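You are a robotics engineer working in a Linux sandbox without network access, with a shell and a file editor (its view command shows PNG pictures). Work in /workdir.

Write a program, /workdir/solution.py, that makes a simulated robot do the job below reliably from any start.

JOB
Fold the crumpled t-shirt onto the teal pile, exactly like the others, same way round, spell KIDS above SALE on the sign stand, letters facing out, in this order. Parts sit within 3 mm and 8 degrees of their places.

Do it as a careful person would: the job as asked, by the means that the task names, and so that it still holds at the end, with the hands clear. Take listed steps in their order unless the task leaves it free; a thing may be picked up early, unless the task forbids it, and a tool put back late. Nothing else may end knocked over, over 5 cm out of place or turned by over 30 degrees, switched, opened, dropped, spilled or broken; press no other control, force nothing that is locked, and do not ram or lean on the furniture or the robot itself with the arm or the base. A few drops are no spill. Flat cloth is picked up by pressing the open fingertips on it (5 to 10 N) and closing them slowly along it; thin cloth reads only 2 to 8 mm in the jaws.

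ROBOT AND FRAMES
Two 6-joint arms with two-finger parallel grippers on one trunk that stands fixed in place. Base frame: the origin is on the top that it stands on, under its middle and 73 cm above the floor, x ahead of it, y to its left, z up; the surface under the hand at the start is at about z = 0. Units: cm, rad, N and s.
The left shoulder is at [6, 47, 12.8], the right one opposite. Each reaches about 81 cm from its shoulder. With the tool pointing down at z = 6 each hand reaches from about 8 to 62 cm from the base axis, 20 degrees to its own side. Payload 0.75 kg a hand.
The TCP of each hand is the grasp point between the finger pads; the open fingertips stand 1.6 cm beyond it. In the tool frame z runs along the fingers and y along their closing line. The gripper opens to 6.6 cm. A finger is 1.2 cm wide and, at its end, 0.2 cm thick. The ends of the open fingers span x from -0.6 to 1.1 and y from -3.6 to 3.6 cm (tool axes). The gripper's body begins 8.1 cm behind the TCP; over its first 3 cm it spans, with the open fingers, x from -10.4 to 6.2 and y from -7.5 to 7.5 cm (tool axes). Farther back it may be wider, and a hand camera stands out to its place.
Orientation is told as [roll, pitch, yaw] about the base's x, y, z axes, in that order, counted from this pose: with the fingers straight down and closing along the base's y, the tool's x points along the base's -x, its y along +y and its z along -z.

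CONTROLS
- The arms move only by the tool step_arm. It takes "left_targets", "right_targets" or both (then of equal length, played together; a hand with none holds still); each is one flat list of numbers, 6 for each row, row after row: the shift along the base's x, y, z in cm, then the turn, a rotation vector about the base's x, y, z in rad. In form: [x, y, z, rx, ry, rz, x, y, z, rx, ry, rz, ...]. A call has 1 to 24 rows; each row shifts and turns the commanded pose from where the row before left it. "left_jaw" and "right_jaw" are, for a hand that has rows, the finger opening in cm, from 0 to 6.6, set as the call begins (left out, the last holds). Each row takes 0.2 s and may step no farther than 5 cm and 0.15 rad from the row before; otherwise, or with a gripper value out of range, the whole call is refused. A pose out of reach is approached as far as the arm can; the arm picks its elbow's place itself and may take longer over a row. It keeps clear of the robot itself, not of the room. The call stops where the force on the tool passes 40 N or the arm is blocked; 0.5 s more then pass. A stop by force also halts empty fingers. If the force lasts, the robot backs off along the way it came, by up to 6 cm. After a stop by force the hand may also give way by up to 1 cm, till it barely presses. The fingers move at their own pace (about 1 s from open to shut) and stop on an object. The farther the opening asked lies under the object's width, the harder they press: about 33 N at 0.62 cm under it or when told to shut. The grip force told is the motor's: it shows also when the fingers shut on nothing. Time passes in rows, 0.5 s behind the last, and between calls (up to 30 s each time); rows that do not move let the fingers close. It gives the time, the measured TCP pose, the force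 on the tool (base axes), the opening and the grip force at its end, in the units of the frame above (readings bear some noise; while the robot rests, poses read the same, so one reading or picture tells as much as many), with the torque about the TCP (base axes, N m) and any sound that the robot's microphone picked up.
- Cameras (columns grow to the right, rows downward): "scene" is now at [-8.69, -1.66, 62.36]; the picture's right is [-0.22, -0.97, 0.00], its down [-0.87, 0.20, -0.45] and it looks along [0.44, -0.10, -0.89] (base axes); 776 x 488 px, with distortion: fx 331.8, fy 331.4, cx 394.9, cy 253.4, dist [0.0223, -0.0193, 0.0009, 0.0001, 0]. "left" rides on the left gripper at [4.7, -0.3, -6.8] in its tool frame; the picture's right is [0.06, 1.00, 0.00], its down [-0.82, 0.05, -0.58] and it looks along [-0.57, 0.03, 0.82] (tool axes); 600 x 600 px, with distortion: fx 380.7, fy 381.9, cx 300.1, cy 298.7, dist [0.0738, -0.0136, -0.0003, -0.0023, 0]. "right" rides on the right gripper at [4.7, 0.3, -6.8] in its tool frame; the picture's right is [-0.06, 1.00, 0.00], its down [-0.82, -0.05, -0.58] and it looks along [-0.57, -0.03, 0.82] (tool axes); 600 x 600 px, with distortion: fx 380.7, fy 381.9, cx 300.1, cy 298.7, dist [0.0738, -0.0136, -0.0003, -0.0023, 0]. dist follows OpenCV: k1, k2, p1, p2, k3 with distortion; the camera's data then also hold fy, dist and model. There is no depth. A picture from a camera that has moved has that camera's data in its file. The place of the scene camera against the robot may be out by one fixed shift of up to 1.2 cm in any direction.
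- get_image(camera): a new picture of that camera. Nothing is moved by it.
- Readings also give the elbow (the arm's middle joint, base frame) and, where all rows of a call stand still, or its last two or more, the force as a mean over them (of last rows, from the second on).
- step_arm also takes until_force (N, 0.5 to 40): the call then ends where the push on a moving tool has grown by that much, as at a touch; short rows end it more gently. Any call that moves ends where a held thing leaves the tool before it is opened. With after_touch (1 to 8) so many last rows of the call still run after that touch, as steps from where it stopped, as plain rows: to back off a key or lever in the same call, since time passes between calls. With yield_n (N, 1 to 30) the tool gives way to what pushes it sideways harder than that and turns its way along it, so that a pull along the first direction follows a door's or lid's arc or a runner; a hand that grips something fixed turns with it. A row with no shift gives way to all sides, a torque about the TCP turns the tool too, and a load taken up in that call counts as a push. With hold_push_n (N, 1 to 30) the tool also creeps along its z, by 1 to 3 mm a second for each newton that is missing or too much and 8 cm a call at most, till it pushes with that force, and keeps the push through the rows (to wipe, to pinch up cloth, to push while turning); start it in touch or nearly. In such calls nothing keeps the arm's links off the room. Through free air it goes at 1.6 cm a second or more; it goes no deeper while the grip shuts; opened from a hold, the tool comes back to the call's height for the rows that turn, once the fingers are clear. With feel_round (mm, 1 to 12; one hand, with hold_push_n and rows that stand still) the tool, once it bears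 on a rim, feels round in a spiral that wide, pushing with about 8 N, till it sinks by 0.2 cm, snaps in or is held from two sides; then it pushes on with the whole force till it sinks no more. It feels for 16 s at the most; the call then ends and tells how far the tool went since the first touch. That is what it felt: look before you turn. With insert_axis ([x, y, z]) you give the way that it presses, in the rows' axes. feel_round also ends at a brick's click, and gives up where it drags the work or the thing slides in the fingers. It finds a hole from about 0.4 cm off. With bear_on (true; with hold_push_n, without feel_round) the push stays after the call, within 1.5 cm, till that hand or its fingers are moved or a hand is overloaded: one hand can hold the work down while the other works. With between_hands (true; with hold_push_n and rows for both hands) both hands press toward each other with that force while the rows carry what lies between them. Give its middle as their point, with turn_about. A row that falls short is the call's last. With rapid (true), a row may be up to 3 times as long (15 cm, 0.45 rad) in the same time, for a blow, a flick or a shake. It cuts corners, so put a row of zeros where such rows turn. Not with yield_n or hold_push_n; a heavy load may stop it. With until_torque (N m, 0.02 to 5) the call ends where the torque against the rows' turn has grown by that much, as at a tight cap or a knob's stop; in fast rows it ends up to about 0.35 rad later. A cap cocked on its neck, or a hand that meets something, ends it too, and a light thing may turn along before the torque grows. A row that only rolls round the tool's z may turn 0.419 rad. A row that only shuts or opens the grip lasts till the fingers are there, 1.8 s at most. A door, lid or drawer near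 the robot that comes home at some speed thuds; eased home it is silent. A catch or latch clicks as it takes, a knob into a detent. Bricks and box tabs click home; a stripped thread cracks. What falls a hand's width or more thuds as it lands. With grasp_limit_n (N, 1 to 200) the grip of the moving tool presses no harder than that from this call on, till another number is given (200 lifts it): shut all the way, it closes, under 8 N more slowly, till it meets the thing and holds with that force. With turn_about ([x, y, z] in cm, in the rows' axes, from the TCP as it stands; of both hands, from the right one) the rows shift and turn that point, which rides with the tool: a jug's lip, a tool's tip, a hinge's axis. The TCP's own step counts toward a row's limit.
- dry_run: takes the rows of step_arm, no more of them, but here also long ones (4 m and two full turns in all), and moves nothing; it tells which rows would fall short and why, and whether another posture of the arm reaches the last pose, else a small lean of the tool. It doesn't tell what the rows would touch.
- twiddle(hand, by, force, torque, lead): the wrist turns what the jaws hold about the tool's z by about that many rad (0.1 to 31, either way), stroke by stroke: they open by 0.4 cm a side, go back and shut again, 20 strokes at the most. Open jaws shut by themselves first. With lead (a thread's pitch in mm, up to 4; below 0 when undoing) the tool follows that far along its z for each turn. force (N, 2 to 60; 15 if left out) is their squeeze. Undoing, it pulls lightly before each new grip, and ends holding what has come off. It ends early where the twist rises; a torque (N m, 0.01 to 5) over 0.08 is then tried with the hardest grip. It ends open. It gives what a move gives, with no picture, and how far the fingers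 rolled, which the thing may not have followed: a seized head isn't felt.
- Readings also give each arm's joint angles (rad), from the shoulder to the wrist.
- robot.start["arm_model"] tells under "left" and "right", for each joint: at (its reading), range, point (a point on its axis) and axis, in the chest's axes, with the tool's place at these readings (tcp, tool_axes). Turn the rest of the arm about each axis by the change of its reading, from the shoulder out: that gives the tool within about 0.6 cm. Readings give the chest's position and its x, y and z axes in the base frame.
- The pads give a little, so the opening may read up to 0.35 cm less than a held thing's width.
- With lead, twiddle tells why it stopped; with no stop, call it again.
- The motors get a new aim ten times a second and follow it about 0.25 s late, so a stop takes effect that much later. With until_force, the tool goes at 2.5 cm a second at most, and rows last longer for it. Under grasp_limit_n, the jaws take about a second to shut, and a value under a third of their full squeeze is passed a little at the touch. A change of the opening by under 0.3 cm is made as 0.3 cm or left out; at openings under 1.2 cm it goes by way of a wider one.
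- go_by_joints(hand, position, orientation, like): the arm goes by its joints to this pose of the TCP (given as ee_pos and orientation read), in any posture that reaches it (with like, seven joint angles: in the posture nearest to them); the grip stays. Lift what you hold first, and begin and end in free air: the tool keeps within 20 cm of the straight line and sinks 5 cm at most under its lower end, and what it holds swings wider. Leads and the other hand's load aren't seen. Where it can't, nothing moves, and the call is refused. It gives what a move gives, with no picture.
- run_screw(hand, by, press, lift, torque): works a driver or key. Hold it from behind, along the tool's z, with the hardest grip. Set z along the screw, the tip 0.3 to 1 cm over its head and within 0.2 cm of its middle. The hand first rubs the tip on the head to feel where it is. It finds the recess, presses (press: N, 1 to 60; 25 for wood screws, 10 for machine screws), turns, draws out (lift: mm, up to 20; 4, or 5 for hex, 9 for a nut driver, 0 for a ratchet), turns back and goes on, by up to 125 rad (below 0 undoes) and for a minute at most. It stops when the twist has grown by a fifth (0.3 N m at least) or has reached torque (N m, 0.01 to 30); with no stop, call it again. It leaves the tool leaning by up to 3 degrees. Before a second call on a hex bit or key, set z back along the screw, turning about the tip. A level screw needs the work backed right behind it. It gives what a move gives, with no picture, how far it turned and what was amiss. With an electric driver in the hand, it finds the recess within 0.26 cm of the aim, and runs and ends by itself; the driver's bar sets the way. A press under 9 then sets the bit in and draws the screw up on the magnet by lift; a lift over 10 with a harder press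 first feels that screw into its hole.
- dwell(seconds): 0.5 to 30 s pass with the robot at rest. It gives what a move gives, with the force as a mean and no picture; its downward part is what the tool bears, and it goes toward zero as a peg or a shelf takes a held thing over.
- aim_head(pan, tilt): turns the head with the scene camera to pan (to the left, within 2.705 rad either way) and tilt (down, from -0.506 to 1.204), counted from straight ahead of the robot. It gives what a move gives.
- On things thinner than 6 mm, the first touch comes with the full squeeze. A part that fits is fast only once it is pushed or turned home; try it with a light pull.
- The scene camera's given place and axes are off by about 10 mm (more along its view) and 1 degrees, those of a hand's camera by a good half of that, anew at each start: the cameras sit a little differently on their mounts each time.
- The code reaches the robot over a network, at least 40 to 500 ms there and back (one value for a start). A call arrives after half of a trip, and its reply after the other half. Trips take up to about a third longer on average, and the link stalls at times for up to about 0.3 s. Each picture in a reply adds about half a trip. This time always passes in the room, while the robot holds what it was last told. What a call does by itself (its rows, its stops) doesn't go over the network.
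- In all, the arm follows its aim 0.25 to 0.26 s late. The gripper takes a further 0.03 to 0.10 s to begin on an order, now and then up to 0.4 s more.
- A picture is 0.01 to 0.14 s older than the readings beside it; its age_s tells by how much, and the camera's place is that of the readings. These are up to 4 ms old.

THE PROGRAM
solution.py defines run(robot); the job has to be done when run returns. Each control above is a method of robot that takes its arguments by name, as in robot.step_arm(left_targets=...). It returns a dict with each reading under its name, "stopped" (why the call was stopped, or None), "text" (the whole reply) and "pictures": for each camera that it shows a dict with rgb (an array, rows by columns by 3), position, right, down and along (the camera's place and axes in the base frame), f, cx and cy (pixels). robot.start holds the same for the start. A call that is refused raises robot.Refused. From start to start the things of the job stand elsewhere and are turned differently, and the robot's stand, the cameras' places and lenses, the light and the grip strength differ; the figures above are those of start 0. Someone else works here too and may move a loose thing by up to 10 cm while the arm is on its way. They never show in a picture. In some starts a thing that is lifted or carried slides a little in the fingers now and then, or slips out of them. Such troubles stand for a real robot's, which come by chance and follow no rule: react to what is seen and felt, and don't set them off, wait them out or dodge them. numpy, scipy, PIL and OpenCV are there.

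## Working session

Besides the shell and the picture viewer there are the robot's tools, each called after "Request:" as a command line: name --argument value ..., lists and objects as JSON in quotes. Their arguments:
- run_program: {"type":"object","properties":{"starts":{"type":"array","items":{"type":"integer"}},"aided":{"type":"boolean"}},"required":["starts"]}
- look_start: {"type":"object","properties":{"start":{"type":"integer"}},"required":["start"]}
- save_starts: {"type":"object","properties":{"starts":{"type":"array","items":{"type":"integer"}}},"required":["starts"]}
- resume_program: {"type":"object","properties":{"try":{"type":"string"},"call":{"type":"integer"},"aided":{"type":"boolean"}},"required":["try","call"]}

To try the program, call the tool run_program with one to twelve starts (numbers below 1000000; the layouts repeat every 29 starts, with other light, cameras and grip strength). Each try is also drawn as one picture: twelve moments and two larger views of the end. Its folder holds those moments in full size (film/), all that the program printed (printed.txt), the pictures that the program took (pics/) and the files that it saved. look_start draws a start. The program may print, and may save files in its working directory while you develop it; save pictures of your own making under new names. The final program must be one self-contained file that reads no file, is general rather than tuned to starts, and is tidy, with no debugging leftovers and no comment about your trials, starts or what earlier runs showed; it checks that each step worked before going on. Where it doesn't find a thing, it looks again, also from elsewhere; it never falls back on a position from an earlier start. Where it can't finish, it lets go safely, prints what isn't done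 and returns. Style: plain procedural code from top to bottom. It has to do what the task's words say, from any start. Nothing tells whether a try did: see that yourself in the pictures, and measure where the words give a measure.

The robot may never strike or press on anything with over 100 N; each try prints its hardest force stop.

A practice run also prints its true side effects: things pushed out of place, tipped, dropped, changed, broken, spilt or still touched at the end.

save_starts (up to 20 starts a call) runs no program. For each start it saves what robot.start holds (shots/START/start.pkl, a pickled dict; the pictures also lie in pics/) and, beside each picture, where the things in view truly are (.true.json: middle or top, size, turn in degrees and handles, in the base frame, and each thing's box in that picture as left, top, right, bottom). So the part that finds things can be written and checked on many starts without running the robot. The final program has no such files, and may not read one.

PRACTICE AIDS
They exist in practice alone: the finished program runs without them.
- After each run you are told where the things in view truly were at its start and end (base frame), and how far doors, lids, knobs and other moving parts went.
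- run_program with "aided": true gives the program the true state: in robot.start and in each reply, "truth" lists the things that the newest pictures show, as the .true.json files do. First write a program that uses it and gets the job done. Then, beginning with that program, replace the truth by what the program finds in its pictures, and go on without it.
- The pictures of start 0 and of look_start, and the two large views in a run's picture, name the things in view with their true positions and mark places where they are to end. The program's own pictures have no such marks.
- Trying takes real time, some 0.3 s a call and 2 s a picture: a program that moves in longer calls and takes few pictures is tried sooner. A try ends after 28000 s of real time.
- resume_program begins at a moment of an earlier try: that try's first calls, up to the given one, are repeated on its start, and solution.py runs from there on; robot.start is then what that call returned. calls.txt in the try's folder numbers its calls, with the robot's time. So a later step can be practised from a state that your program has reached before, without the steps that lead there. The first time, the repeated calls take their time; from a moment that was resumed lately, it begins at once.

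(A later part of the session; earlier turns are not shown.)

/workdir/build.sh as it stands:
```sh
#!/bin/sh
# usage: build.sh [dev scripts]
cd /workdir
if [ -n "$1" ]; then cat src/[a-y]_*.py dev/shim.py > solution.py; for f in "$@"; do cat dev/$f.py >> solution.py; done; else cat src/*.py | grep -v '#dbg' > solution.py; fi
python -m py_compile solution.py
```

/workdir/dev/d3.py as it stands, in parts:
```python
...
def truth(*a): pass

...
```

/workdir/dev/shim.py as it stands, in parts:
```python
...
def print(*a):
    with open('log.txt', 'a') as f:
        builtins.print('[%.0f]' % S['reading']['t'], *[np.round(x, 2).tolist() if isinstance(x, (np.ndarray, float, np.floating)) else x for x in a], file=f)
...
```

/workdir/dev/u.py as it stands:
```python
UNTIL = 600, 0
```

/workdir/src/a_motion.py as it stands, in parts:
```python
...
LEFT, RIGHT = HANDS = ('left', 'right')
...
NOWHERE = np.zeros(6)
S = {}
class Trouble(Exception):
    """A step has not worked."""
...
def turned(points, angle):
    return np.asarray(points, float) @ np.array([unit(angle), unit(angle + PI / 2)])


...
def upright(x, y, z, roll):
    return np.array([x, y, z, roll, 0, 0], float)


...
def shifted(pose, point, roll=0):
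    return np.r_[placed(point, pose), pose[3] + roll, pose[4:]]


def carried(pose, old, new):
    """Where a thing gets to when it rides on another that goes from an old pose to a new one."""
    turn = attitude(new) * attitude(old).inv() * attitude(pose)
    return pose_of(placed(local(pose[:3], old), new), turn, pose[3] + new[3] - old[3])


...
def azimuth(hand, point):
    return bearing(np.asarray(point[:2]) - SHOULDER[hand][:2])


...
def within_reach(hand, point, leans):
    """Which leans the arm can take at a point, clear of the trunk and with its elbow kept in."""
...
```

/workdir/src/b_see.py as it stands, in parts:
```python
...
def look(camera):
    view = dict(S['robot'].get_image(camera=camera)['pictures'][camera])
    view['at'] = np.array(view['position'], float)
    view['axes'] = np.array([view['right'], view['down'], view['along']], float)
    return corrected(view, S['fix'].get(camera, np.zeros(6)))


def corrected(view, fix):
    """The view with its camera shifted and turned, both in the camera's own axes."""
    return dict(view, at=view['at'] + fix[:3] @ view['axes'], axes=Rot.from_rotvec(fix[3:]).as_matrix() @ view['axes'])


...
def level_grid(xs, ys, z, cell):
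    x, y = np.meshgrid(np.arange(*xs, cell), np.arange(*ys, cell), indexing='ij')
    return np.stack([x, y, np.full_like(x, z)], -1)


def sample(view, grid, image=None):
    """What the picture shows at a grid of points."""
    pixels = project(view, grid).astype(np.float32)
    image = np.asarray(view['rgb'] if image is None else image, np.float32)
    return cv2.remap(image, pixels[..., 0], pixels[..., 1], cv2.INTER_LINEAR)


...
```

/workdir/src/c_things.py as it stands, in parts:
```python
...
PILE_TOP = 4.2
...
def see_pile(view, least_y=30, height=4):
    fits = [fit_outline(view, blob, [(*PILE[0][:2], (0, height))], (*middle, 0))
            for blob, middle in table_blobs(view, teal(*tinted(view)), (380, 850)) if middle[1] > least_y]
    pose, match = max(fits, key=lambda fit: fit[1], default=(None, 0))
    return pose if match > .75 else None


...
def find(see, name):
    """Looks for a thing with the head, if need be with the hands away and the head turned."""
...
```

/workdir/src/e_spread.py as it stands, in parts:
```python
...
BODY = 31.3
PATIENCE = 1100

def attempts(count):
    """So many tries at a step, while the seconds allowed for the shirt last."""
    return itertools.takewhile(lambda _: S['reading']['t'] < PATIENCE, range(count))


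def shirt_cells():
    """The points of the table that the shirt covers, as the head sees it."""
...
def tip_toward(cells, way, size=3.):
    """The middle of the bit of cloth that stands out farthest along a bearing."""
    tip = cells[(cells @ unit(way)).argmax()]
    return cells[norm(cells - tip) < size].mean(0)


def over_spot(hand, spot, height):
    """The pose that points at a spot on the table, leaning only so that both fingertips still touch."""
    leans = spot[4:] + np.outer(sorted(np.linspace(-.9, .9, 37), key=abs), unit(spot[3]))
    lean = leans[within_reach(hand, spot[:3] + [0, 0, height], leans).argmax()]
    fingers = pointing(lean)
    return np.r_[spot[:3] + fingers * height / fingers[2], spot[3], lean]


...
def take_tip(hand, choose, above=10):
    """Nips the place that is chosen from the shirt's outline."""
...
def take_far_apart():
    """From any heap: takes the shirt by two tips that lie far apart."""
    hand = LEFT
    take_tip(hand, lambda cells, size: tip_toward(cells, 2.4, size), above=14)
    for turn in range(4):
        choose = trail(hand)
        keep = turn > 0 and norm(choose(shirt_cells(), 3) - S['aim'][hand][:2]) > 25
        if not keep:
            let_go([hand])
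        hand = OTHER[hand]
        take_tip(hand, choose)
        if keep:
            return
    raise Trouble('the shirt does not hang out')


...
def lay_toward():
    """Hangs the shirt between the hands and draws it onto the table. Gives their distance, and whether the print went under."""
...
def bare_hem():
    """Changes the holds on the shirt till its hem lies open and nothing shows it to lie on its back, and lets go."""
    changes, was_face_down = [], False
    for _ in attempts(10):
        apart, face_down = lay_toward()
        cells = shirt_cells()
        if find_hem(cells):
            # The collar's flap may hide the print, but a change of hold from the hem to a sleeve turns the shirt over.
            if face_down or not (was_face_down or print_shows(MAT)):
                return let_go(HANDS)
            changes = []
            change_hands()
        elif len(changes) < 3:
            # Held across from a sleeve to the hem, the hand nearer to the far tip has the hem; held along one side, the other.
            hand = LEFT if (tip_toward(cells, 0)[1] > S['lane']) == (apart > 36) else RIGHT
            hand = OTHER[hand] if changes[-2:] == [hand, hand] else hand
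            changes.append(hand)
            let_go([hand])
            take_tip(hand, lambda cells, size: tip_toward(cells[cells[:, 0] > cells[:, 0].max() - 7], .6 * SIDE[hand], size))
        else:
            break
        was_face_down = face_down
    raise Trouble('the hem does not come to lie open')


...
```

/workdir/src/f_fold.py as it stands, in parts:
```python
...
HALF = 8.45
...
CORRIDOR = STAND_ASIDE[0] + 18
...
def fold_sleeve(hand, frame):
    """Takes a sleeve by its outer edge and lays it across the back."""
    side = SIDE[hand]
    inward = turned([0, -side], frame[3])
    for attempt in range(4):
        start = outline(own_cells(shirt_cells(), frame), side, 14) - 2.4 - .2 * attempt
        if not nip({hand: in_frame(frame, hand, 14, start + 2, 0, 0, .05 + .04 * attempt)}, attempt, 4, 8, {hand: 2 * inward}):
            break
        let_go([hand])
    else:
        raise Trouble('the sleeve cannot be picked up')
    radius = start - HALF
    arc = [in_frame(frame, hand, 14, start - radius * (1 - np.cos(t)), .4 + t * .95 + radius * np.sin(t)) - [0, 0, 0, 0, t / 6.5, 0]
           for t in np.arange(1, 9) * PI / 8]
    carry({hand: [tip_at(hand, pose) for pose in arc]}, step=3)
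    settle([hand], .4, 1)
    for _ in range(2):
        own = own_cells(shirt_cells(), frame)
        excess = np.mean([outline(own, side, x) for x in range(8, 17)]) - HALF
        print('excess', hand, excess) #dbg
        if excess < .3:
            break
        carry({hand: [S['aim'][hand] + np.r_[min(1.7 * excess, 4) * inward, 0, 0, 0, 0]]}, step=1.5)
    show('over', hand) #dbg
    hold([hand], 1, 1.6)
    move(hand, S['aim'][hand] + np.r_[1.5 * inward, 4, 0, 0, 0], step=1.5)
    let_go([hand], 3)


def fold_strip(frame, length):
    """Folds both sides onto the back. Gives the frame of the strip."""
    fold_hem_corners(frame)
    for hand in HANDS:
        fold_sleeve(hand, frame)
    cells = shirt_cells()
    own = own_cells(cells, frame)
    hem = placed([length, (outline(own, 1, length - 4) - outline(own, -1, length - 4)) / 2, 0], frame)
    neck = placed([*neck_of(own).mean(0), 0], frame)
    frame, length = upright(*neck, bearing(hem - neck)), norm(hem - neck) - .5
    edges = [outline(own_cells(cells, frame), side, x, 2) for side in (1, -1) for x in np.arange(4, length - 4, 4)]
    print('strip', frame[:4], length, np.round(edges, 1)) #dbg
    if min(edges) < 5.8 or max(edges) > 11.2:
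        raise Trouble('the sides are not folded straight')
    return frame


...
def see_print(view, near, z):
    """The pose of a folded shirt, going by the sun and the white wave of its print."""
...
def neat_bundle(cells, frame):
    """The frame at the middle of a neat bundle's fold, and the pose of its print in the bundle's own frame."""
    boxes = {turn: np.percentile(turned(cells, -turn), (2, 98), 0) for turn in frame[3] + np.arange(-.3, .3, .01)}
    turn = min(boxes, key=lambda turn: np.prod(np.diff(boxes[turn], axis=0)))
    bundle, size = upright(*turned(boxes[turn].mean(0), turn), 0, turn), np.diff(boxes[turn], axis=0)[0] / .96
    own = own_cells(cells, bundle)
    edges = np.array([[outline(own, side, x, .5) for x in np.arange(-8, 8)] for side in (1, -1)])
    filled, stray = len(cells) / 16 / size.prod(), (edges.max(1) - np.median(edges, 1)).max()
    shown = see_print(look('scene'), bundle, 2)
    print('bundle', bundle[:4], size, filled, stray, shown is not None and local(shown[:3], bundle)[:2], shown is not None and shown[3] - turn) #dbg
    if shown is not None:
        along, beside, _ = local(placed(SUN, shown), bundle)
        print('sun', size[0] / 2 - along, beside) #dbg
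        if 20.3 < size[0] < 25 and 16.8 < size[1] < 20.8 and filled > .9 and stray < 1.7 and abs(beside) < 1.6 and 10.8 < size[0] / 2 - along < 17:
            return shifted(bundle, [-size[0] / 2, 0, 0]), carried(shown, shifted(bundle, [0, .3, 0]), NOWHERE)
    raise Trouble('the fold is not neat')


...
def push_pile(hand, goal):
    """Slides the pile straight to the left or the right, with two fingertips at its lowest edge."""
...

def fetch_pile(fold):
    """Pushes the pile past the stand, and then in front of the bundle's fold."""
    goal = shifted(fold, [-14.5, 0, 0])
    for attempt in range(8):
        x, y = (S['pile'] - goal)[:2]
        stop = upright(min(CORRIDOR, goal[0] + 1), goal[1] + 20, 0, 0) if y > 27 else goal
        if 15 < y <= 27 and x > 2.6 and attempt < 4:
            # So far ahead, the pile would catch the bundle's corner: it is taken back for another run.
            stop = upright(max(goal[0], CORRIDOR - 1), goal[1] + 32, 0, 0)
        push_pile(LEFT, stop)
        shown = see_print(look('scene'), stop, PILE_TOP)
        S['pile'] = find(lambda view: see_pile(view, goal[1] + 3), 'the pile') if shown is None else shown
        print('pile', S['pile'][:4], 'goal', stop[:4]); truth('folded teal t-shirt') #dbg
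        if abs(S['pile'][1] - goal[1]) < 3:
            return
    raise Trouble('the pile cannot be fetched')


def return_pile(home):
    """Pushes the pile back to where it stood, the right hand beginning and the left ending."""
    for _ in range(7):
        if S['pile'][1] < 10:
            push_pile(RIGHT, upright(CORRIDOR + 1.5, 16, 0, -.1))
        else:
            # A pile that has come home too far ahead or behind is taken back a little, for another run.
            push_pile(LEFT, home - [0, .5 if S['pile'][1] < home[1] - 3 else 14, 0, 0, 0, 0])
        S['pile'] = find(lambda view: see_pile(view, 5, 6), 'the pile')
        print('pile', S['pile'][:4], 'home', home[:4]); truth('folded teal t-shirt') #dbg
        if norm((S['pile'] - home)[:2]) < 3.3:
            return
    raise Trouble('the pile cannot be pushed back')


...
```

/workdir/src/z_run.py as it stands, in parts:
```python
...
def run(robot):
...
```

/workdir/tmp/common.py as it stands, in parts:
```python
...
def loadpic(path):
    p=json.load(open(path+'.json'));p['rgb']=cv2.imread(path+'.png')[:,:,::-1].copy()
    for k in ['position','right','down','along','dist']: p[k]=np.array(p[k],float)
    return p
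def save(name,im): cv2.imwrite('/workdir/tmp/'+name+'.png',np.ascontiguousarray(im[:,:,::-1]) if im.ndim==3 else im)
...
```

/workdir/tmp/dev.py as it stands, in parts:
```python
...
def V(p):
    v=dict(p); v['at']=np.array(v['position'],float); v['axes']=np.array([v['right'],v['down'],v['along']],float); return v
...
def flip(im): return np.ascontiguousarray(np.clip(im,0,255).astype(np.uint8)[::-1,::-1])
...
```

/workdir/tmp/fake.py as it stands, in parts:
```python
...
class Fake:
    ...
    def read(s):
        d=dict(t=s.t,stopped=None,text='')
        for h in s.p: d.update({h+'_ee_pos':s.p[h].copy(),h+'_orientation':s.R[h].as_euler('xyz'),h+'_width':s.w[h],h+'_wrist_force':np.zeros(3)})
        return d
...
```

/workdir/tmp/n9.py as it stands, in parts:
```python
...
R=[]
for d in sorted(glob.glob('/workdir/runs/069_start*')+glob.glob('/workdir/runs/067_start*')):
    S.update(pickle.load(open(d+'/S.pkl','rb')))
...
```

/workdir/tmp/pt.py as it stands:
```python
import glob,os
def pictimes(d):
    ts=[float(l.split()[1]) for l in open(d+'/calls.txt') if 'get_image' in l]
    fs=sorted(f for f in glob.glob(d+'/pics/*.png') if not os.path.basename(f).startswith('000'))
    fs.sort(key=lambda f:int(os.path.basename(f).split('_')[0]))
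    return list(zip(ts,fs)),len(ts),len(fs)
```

```bash
cd /workdir/tmp; cat fin.py; cat fin2.py; python fin.py 069
```

```text
from dev import *
from pt import pictimes
from PIL import Image
cols=[]
for d in sorted(glob.glob('/workdir/runs/%s_start*'%sys.argv[1])):
    if 'Done' not in open(d+'/printed.txt').read(): continue
    if len(sys.argv)>2 and d[-3:] not in sys.argv[2:]: continue
    S.update(pickle.load(open(d+'/S.pkl','rb')))
    P,a,b=pictimes(d)
    first=[i for i,p in enumerate(P) if 'right' in p[1] and p[0]>100][0]
    sc=[p for p in P[:first] if 'scene' in p[1]]
    # last picture with the print high in front
    front=None
    for p in sc[::-1]:
        v=V(loadpic(p[1][:-4])); a=see_print(v,np.array([27,S['lane']]),6)
        if a is not None and abs(a[1]-S['lane'])<5: front=(v,a); break
    v,a=front
    im1=flip(sample(v,level_grid(a[0]+np.array([-16,16]),a[1]+np.array([-14,14]),5.5,.1)))[:320,:280]
    v=V(loadpic([p for p in P if 'scene' in p[1]][-1][1][:-4])); pile=see_pile(v,30,6)
    if pile is None: pile=np.array([31,46.])
    u=project(v,[pile[0],pile[1],4]).astype(int); rgb=np.pad(v['rgb'],((100,100),(100,100),(0,0)))
    im2=cv2.resize(rgb[u[1]+100-60:u[1]+100+60,u[0]+100-70:u[0]+100+70],None,fx=2,fy=2,interpolation=cv2.INTER_CUBIC)
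    im=np.vstack([im1,im2]); im=(255*(im/255.)**.8).astype(np.uint8); cv2.putText(im,d[-3:],(3,18),0,.6,(255,255,0),2); cols.append(im)
while len(cols)%5: cols.append(0*cols[0])
Image.fromarray(np.vstack([np.hstack(cols[i:i+5]) for i in range(0,len(cols),5)])).save('m.png')
from dev import *
from pt import pictimes
from PIL import Image
cols=[]
for d in sorted(glob.glob('/workdir/runs/%s_start*'%sys.argv[1])):
    if 'Done' not in open(d+'/printed.txt').read(): continue
    if len(sys.argv)>2 and d[-3:] not in sys.argv[2:]: continue
    S.update(pickle.load(open(d+'/S.pkl','rb')))
    P,a,b=pictimes(d)
    first=[i for i,p in enumerate(P) if 'right' in p[1] and p[0]>100][0]
    sc=[p for p in P[:first] if 'scene' in p[1]]
    for i in range(len(sc)-1,0,-1):
        v=V(loadpic(sc[i][1][:-4])); a=see_print(v,np.array([27,S['lane']]),6)
        if a is not None and abs(a[1]-S['lane'])<5: break
    v0=V(loadpic(sc[i-3][1][:-4])); pile=see_print(v0,np.array([27,S['lane']]),4.2)
    cells_view=v0
    b=see_print(v0,np.array([51,S['lane']]),2)
    row=[]
    for vv,fr,z in ((v0,b,1.),(v0,pile,4.2),(v,pile,4.2)):
        im=np.clip(sample(vv,placed(level_grid((-15,17),(-14,14),z,.125),fr)),0,255).astype(np.uint8)[:256,:224].copy()
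        im=(255*(im/255.)**.8).astype(np.uint8)
        if fr is pile:
            cv2.rectangle(im,(int((14-9.45)*8),int((15-11.45)*8)),(int((14+9.45)*8),int((15+11.45)*8)),(255,0,0),1)
            for k in (1,2,3): cv2.line(im,(20,int((15-11.45+k)*8)),(30,int((15-11.45+k)*8)),(255,0,0),1)
        row.append(flip(im))
    im=np.vstack([row[0],row[2]] if len(sys.argv)==2 else row); cv2.putText(im,d[-3:],(3,18),0,.6,(255,255,0),2); cols.append(im)
    print(d[-3:],'t',sc[i][0],'pile',pile[[0,1,3]],'sun on pile',local(placed(SUN,a),pile)[:2],a[3]-pile[3])
while len(cols)%5: cols.append(0*cols[0])
Image.fromarray(np.vstack([np.hstack(cols[i:i+5]) for i in range(0,len(cols),5)])).save('m.png')
```

View /workdir/tmp/m.png

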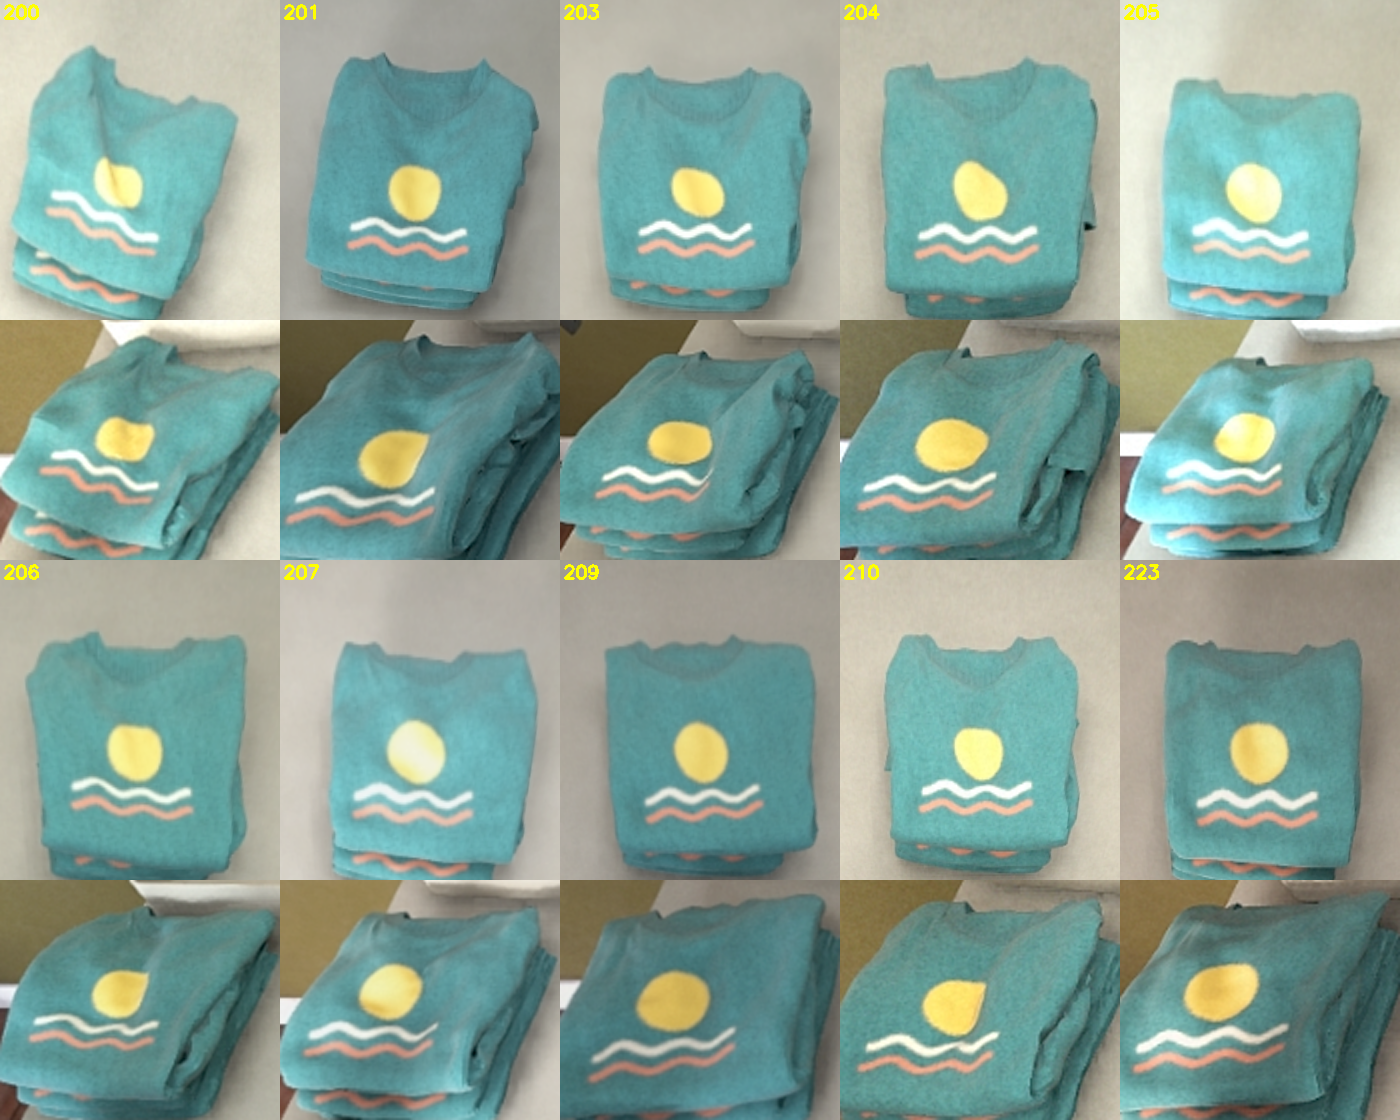

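```bash
cd /workdir/runs; for d in 069_start*; do echo $d $(stat -c %y $d/pics | cut -c12-19) $(stat -c %y $d/film | cut -c12-19) $(tail -1 $d/calls.txt | cut -c1-40); done; nproc; cat ../tmp/lays.py; cat ../tmp/dev.py | head -40
```

```text
069_start200 00:20:18 00:22:28 725 1116.5 s step_arm
069_start201 23:52:22 23:53:27 497 720.0 s step_arm
069_start202 00:47:07 00:50:07 624 1145.7 s step_arm
069_start203 23:51:49 23:53:13 528 709.8 s step_arm
069_start204 00:20:56 00:22:53 789 1111.5 s step_arm
069_start205 23:41:43 23:43:32 409 731.8 s step_arm
069_start206 00:33:33 00:36:34 909 1328.2 s step_arm
069_start207 00:20:42 00:22:40 684 1040.0 s step_arm
069_start208 00:43:11 00:46:31 738 1273.8 s step_arm
069_start209 00:32:19 00:33:59 884 1242.3 s step_arm
069_start210 00:23:21 00:24:48 683 1131.4 s step_arm
069_start223 23:41:42 23:43:26 502 647.5 s step_arm
2
from dev import *
import dev
from pt import pictimes
from PIL import Image
dev.print=lambda *a:None
def lays(d):
    S.update(pickle.load(open(d+'/S.pkl','rb')))
    P=[p for p in pictimes(d)[0] if 'scene' in p[1]]; out=[]
    for i in range(3,len(P)-1):
        if 4.3<P[i][0]-P[i-1][0]<7.2 and P[i-1][0]-P[i-2][0]<.7 and P[i][0]>60:
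            vh=V(loadpic(P[i-1][1][:-4])); v=V(loadpic(P[i][1][:-4]))
            g=curtain(40,14,(30,36))
            if teal(*tinted(vh,g)).mean()<.1: continue
            dev.look=lambda c:vh
            under=print_shows(curtain(40,14,(14,42)))
            out.append((P[i][0],under,vh,v))
    return out
if __name__=='__main__':
    n=int(sys.argv[2]); ims=[]
    for a in sys.argv[3:]:
        d=f'/workdir/runs/{sys.argv[1]}_start{a}'; last=0
        for t,under,vh,v in lays(d):
            top=flip(sample(v,level_grid((12,60),(S['lane']-27,S['lane']+27),.3,.5)))
            hang=np.clip(sample(vh,curtain(40,27,(2,44))),0,255).astype(np.uint8).transpose(1,0,2)[::-1,::-1]
            hang=cv2.resize(hang,(top.shape[1],84),interpolation=cv2.INTER_AREA)
            im=np.vstack([hang,top]); im=(255*(im/255.)**.8).astype(np.uint8)
            cv2.putText(im,f'{a} {t:.0f}{"d" if under else "u"}',(2,96),0,.4,(255,0,0) if t-last>48 else (255,255,0)); last=t; ims.append(im)
    while len(ims)%n: ims.append(0*ims[0])
    Image.fromarray(np.vstack([np.hstack(ims[i:i+n]) for i in range(0,len(ims),n)])).save('m.png')
import sys,glob,json,pickle
from common import save,grid,loadpic
for f in sorted(glob.glob('/workdir/src/[a-y]_*.py')): exec(open(f).read())
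S.update(aim={},fix={},set=0)
def V(p):
    v=dict(p); v['at']=np.array(v['position'],float); v['axes']=np.array([v['right'],v['down'],v['along']],float); return v
def data(s,run='026'): return pickle.load(open(f'/workdir/runs/{run}_start{s}/data.pkl','rb'))
def flip(im): return np.ascontiguousarray(np.clip(im,0,255).astype(np.uint8)[::-1,::-1])
STARTS=[0,1,2,3,4,6,10,14,20,22,24,28]
np.set_printoptions(precision=2,suppress=True,linewidth=200)
def overlay(v,solid,pose,hidden=(),g=.6,k=1):
    im=cv2.resize((255*(v['rgb']/255.)**g).astype(np.uint8),None,fx=k,fy=k,interpolation=cv2.INTER_CUBIC)
    P,_=visible_edges(solid,local(v['at'],pose))
    for u in project(v,placed(P,pose)): cv2.circle(im,tuple(int(t) for t in (u+.5)*k),1,(0,255,0),-1)
    for h in hidden: cv2.polylines(im,[cv2.convexHull((project(v,h)*k).astype(np.int32))],True,(255,255,0))
    return im
def rpic(run,s,n):
    d=f'/workdir/runs/{run}_start{s}'
    S.update(pickle.load(open(d+'/S.pkl','rb')))
    f=glob.glob(d+f'/pics/{n:03d}_*.png')[0]
    return corrected(V(loadpic(f[:-4])),S['fix'][f[:-4].split('_')[-1]])
```

```bash
cd /workdir/tmp; cat > hp.py <<'E'
from dev import *
import dev
from pt import pictimes
from PIL import Image
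ims=[]
for d in sorted(glob.glob('/workdir/runs/069_start*')+glob.glob('/workdir/runs/067_start*')):
    S.update(pickle.load(open(d+'/S.pkl','rb')))
    S['pile']=upright(30,48,0,0)
    P=[p for p in pictimes(d)[0] if 'scene' in p[1]]
    p=[q for q in P if q[0]>28][1]
    v=V(loadpic(p[1][:-4])); v=corrected(v,S['fix'].get('scene',np.zeros(6))); dev.look=lambda c:v
    c=shirt_cells(); t=tip_toward(c,2.4)
    o=over_spot(RIGHT,np.r_[t,0,azimuth(RIGHT,t),0,0],3.4); o2=within_reach(RIGHT,o[:3]+[0,0,10.6],o[None,4:])
    print(d[-3:],round(p[0]),c.mean(0),t,o[4:],o2,round(len(c)/16))
    im=flip(sample(v,level_grid((14,60),(-28,24),2,.3))).copy(); cv2.circle(im,(int((24-t[1])/.3),int((60-t[0])/.3)),3,(255,0,0),-1); cv2.putText(im,d[-3:],(2,12),0,.4,(255,255,0)); ims.append(im)
Image.fromarray(np.vstack([np.hstack(ims[i:i+8]) for i in range(0,24,8)])).save('m.png')
E
python hp.py
```

```text
100 59 [30.94 -4.  ] [24.02 -0.51] [0. 0.] [ True] 300
101 54 [31.78  1.46] [24.8   4.75] [0. 0.] [False] 296
102 48 [34.38 -5.33] [24.5  -4.97] [0. 0.] [ True] 339
103 52 [ 34.52 -10.62] [24.73 -9.98] [0. 0.] [ True] 341
104 45 [30.86  1.51] [23.83  4.59] [0. 0.] [False] 293
105 67 [32.08 -8.61] [24.84 -5.38] [0. 0.] [ True] 304
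106 58 [32.22  1.27] [24.88  4.17] [0. 0.] [False] 302
107 45 [28.72 -4.94] [19.4  -4.38] [0. 0.] [ True] 322
108 53 [31.85  1.68] [24.82  4.8 ] [0. 0.] [False] 292
109 60 [31.29  1.34] [24.11  4.39] [0. 0.] [False] 300
110 63 [31.23  1.46] [24.12  4.39] [0. 0.] [False] 290
111 56 [ 33.81 -10.23] [24.12 -9.58] [0. 0.] [ True] 341
200 56 [ 32.16 -10.13] [22.79 -9.69] [0. 0.] [ True] 315
201 57 [30.81 -0.64] [23.62  2.39] [0. 0.] [ True] 296
202 63 [32.02 -8.08] [25.11 -4.88] [0. 0.] [ True] 282
203 56 [30.56  1.34] [23.59  4.36] [0. 0.] [False] 288
204 56 [33.75 -4.74] [26.14 -1.6 ] [0. 0.] [ True] 321
205 29 [31.6  -5.41] [22.19 -4.81] [0. 0.] [ True] 321
206 80 [31.64 -4.87] [21.89 -4.14] [0. 0.] [ True] 344
207 52 [ 32.37 -12.79] [ 22.71 -11.99] [0. 0.] [ True] 337
208 56 [33.32  2.27] [26.11  5.35] [0. 0.] [False] 302
209 49 [ 33.52 -11.85] [ 24.09 -10.95] [0. 0.] [ True] 331
210 58 [30.26 -8.26] [23.41 -5.32] [0. 0.] [ True] 273
223 53 [31.53 -6.19] [21.8  -5.49] [0. 0.] [ True] 345
```

View /workdir/tmp/m.png

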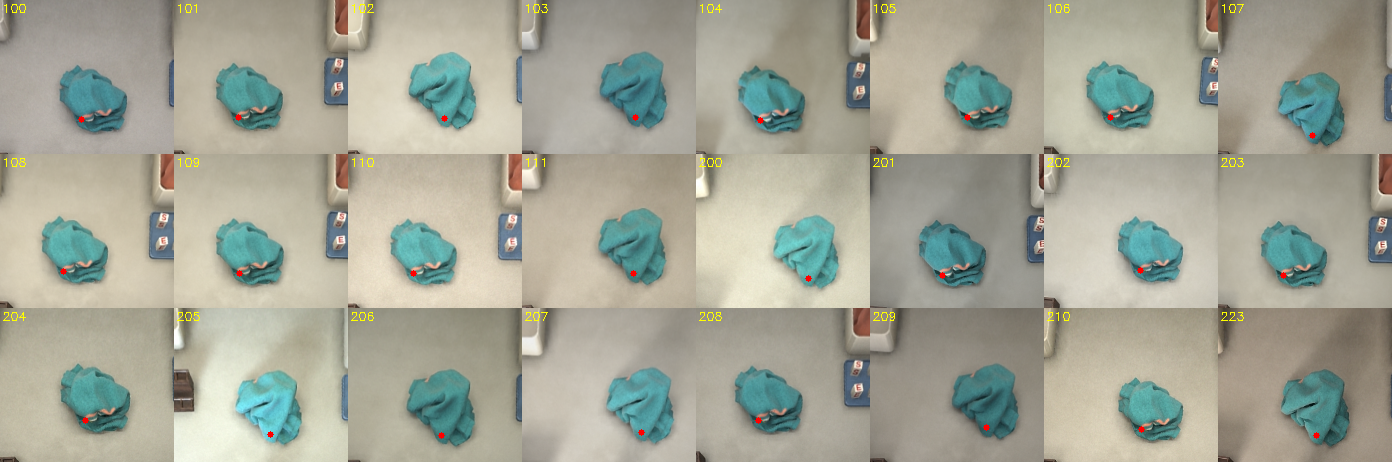

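```bash
cd /workdir; python - <<'E'
import re
p='src/e_spread.py'; s=open(p).read()
s=s.replace("""    hand = LEFT
    take_tip(hand, lambda cells, size: tip_toward(cells, 2.4, size), above=14)
""","""    hand = RIGHT if tip_toward(shirt_cells(), 2.4)[1] < 7 else LEFT
    take_tip(hand, lambda cells, size: tip_toward(cells, 2.4, size), above=14)
""")
s=s.replace("""    changes, was_face_down = [], False
    for _ in attempts(10):
        apart, face_down = lay_toward()
        cells = shirt_cells()
""","""    changes, areas, was_face_down = [], [], False
    for _ in attempts(12):
        apart, face_down = lay_toward()
        cells = shirt_cells()
        areas.append(len(cells) / 16)
        print('area', areas[-1]) #dbg
""")
s=s.replace("        elif len(changes) < 3:\n","        elif len(changes) < 3 or (len(changes) < 8 and max(areas[-3:]) > 870):\n")
s=s.replace("PATIENCE = 1100","PATIENCE = 1800")
open(p,'w').write(s)
p='src/f_fold.py'; s=open(p).read()
s=s.replace("""    inward = turned([0, -side], frame[3])
    for attempt in range(4):
        start""","""    inward = turned([0, -side], frame[3])
    # The right sleeve comes to lie on the left one, and so takes a wider turn.
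    line = HALF if hand == LEFT else HALF - .5
    for attempt in range(4):
        start""")
s=s.replace("    radius = start - HALF\n","    radius = start - line\n")
s=s.replace("for x in range(8, 17)]) - HALF","for x in range(8, 17)]) - line")
s=s.replace("min(edges) < 5.8","min(edges) < 5.6")
s=s.replace("16.8 < size[1] < 20.8 and filled > .9 and stray < 1.7","16.8 < size[1] < 20.5 and filled > .9 and stray < 1.5")
s=s.replace("carried(shown, shifted(bundle, [0, .3, 0]), NOWHERE)","carried(shown, bundle, NOWHERE)")
old=s[s.index("def fetch_pile"):s.index("def return_pile")]
new='''def fetch_pile(fold):
    """Pushes the pile past the stand, and then in front of the bundle's fold."""
    goal = shifted(fold, [-14.5, 0, 0])
    for attempt in range(9):
        x, y = (S['pile'] - goal)[:2]
        if y > 27:
            stop = upright(min(CORRIDOR, goal[0] + 1), goal[1] + 20, 0, 0)
        elif y > 15 and x > 2.6 and attempt < 4:
            # So far ahead, the pile would catch the bundle's corner: it is taken back for another run.
            stop = upright(max(goal[0], CORRIDOR - 1), goal[1] + 32, 0, 0)
        else:
            # So is a pile that has arrived askew.
            stop = goal if y > 3 else upright(goal[0] - 1, goal[1] + 13, 0, 0)
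        push_pile(LEFT if y > 3 else RIGHT, stop)
        shown = see_print(look('scene'), stop, PILE_TOP)
        S['pile'] = find(lambda view: see_pile(view, goal[1] + 3), 'the pile') if shown is None else shown
        print('pile', S['pile'][:4], 'goal', stop[:4]); truth('folded teal t-shirt') #dbg
        if abs(S['pile'][1] - goal[1]) < 3 and (abs(S['pile'][3] - goal[3]) < .22 or attempt > 4):
            return
    raise Trouble('the pile cannot be fetched')


'''
s=s.replace(old,new)
open(p,'w').write(s)
E
grep -h -E "\] pile .*goal" runs/067_start*/log.txt runs/068_start*/log.txt | cut -c1-120 | tail -34; cd tmp; python fin2.py 069; cd ..; echo "UNTIL = 400, 0" > dev/u.py; ./build.sh u z; ./build.sh z u
```

```text
[356] pile [24.21, 2.25, 0.0, -0.07] goal [26.56, 1.59, 0.0, 0.0]
[578] pile [26.72, 0.58, 0.0, -0.1] goal [26.86, -3.77, 0.0, 0.02]
[596] pile [27.14, -3.26, 0.0, -0.0] goal [26.86, -3.77, 0.0, 0.02]
[361] pile [22.9, 6.55, 0.0, -0.14] goal [26.29, 3.83, 0.0, -0.02]
[492] pile [27.68, 3.44, 0.0, -0.16] goal [26.29, 3.83, 0.0, -0.02]
[585] pile [24.45, -4.0, 0.0, -0.03] goal [26.03, -4.43, 0.0, -0.0]
[547] pile [23.57, 1.02, 0.0, -0.07] goal [24.82, 0.98, 0.0, 0.02]
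[245] pile [22.73, 0.09, 0.0, -0.15] goal [25.53, -0.48, 0.0, -0.02]
[439] pile [26.1, 5.17, 0.0, -0.11] goal [26.29, 1.71, 0.0, 0.0]
[418] pile [27.36, -4.38, 0.0, 0.11] goal [26.22, -4.55, 0.0, 0.05]
[101] pile [27.22, 15.38, 0.0, -0.05] goal [27.2, 15.5, 0.0, 0.0]
[116] pile [27.14, -4.16, 0.0, -0.05] goal [26.4, -4.5, 0.0, 0.0]
[90] pile [26.54, 22.28, 0.0, -0.12] goal [27.2, 22.0, 0.0, 0.0]
[105] pile [26.8, 2.6, 0.0, -0.1] goal [26.4, 2.0, 0.0, 0.0]
[104] pile [28.6, 22.4, 0.0, -0.04] goal [27.2, 22.0, 0.0, 0.0]
[122] pile [27.8, 2.39, 0.0, -0.04] goal [26.4, 2.0, 0.0, 0.0]
[117] pile [29.07, 22.07, 0.0, -0.03] goal [27.2, 22.0, 0.0, 0.0]
[135] pile [28.29, 1.99, 0.0, -0.03] goal [26.4, 2.0, 0.0, 0.0]
[104] pile [26.57, 15.4, 0.0, -0.15] goal [27.2, 15.5, 0.0, 0.0]
[120] pile [25.68, -4.64, 0.0, -0.15] goal [26.4, -4.5, 0.0, 0.0]
[101] pile [25.67, 21.85, 0.0, -0.14] goal [27.2, 22.0, 0.0, 0.0]
[117] pile [24.76, 2.24, 0.0, -0.14] goal [26.4, 2.0, 0.0, 0.0]
[113] pile [26.55, 15.66, 0.0, -0.12] goal [27.2, 15.5, 0.0, 0.0]
[128] pile [26.41, -4.85, 0.0, -0.1] goal [26.4, -4.5, 0.0, 0.0]
[100] pile [25.6, 17.62, 0.0, -0.12] goal [27.2, 17.5, 0.0, 0.0]
[116] pile [25.07, -2.57, 0.0, -0.1] goal [26.4, -2.5, 0.0, 0.0]
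200 t 763.7 pile [23.97 -0.23 -0.33] sun on pile [ 0.38 -0.73] -0.17463183079877953
201 t 410.7 pile [24.86  1.7  -0.14] sun on pile [-1.54 -0.74] 0.010695341425049437
203 t 396.3 pile [25.16  3.05 -0.07] sun on pile [-0.66 -0.49] 0.03101897163303094
204 t 811.3 pile [29.65 -3.86  0.05] sun on pile [-0.43  0.42] -0.07105771188886002
205 t 351.8 pile [24.69 -2.63 -0.07] sun on pile [ 0.34 -0.1 ] -0.06581648469763927
206 t 1047.7 pile [25.18 -2.11 -0.02] sun on pile [0.34 0.14] -0.11185159545246649
207 t 738.0 pile [26.45 -5.21 -0.13] sun on pile [0.93 0.85] 0.03303071779973292
209 t 934.7 pile [25.64 -3.77 -0.04] sun on pile [-0.26  0.56] 0.07400516604091452
210 t 802.6 pile [24.98 -3.99 -0.08] sun on pile [-0.44  0.04] 0.05710831657663526
223 t 308.5 pile [27.98 -1.97 -0.09] sun on pile [0.84 0.18] 0.08314461809763263
```

```bash
cd /workdir; python - <<'E'
p='src/f_fold.py'; s=open(p).read()
s=s.replace("""    goal = shifted(fold, [-14.5, 0, 0])
""","""    goal = shifted(fold, [-14.5, 0, 0], .06)
""")
s=s.replace("(abs(S['pile'][3] - goal[3]) < .22 or attempt > 4)","(abs(S['pile'][3] - fold[3]) < .22 or attempt > 4)")
open(p,'w').write(s)
E
echo "UNTIL = 450, 0" > dev/u.py; ./build.sh z u; tail -5 solution.py; diff <(sed -n '/^def run/,$p' src/z_run.py) <(sed -n '/^def run/,$p' dev/z.py) | head
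```

```text
        S['aim'].update({h: measured(h) for h in HANDS})
        put_block_aside()
        drop()
    dump() #dbg
UNTIL = 450, 0
```

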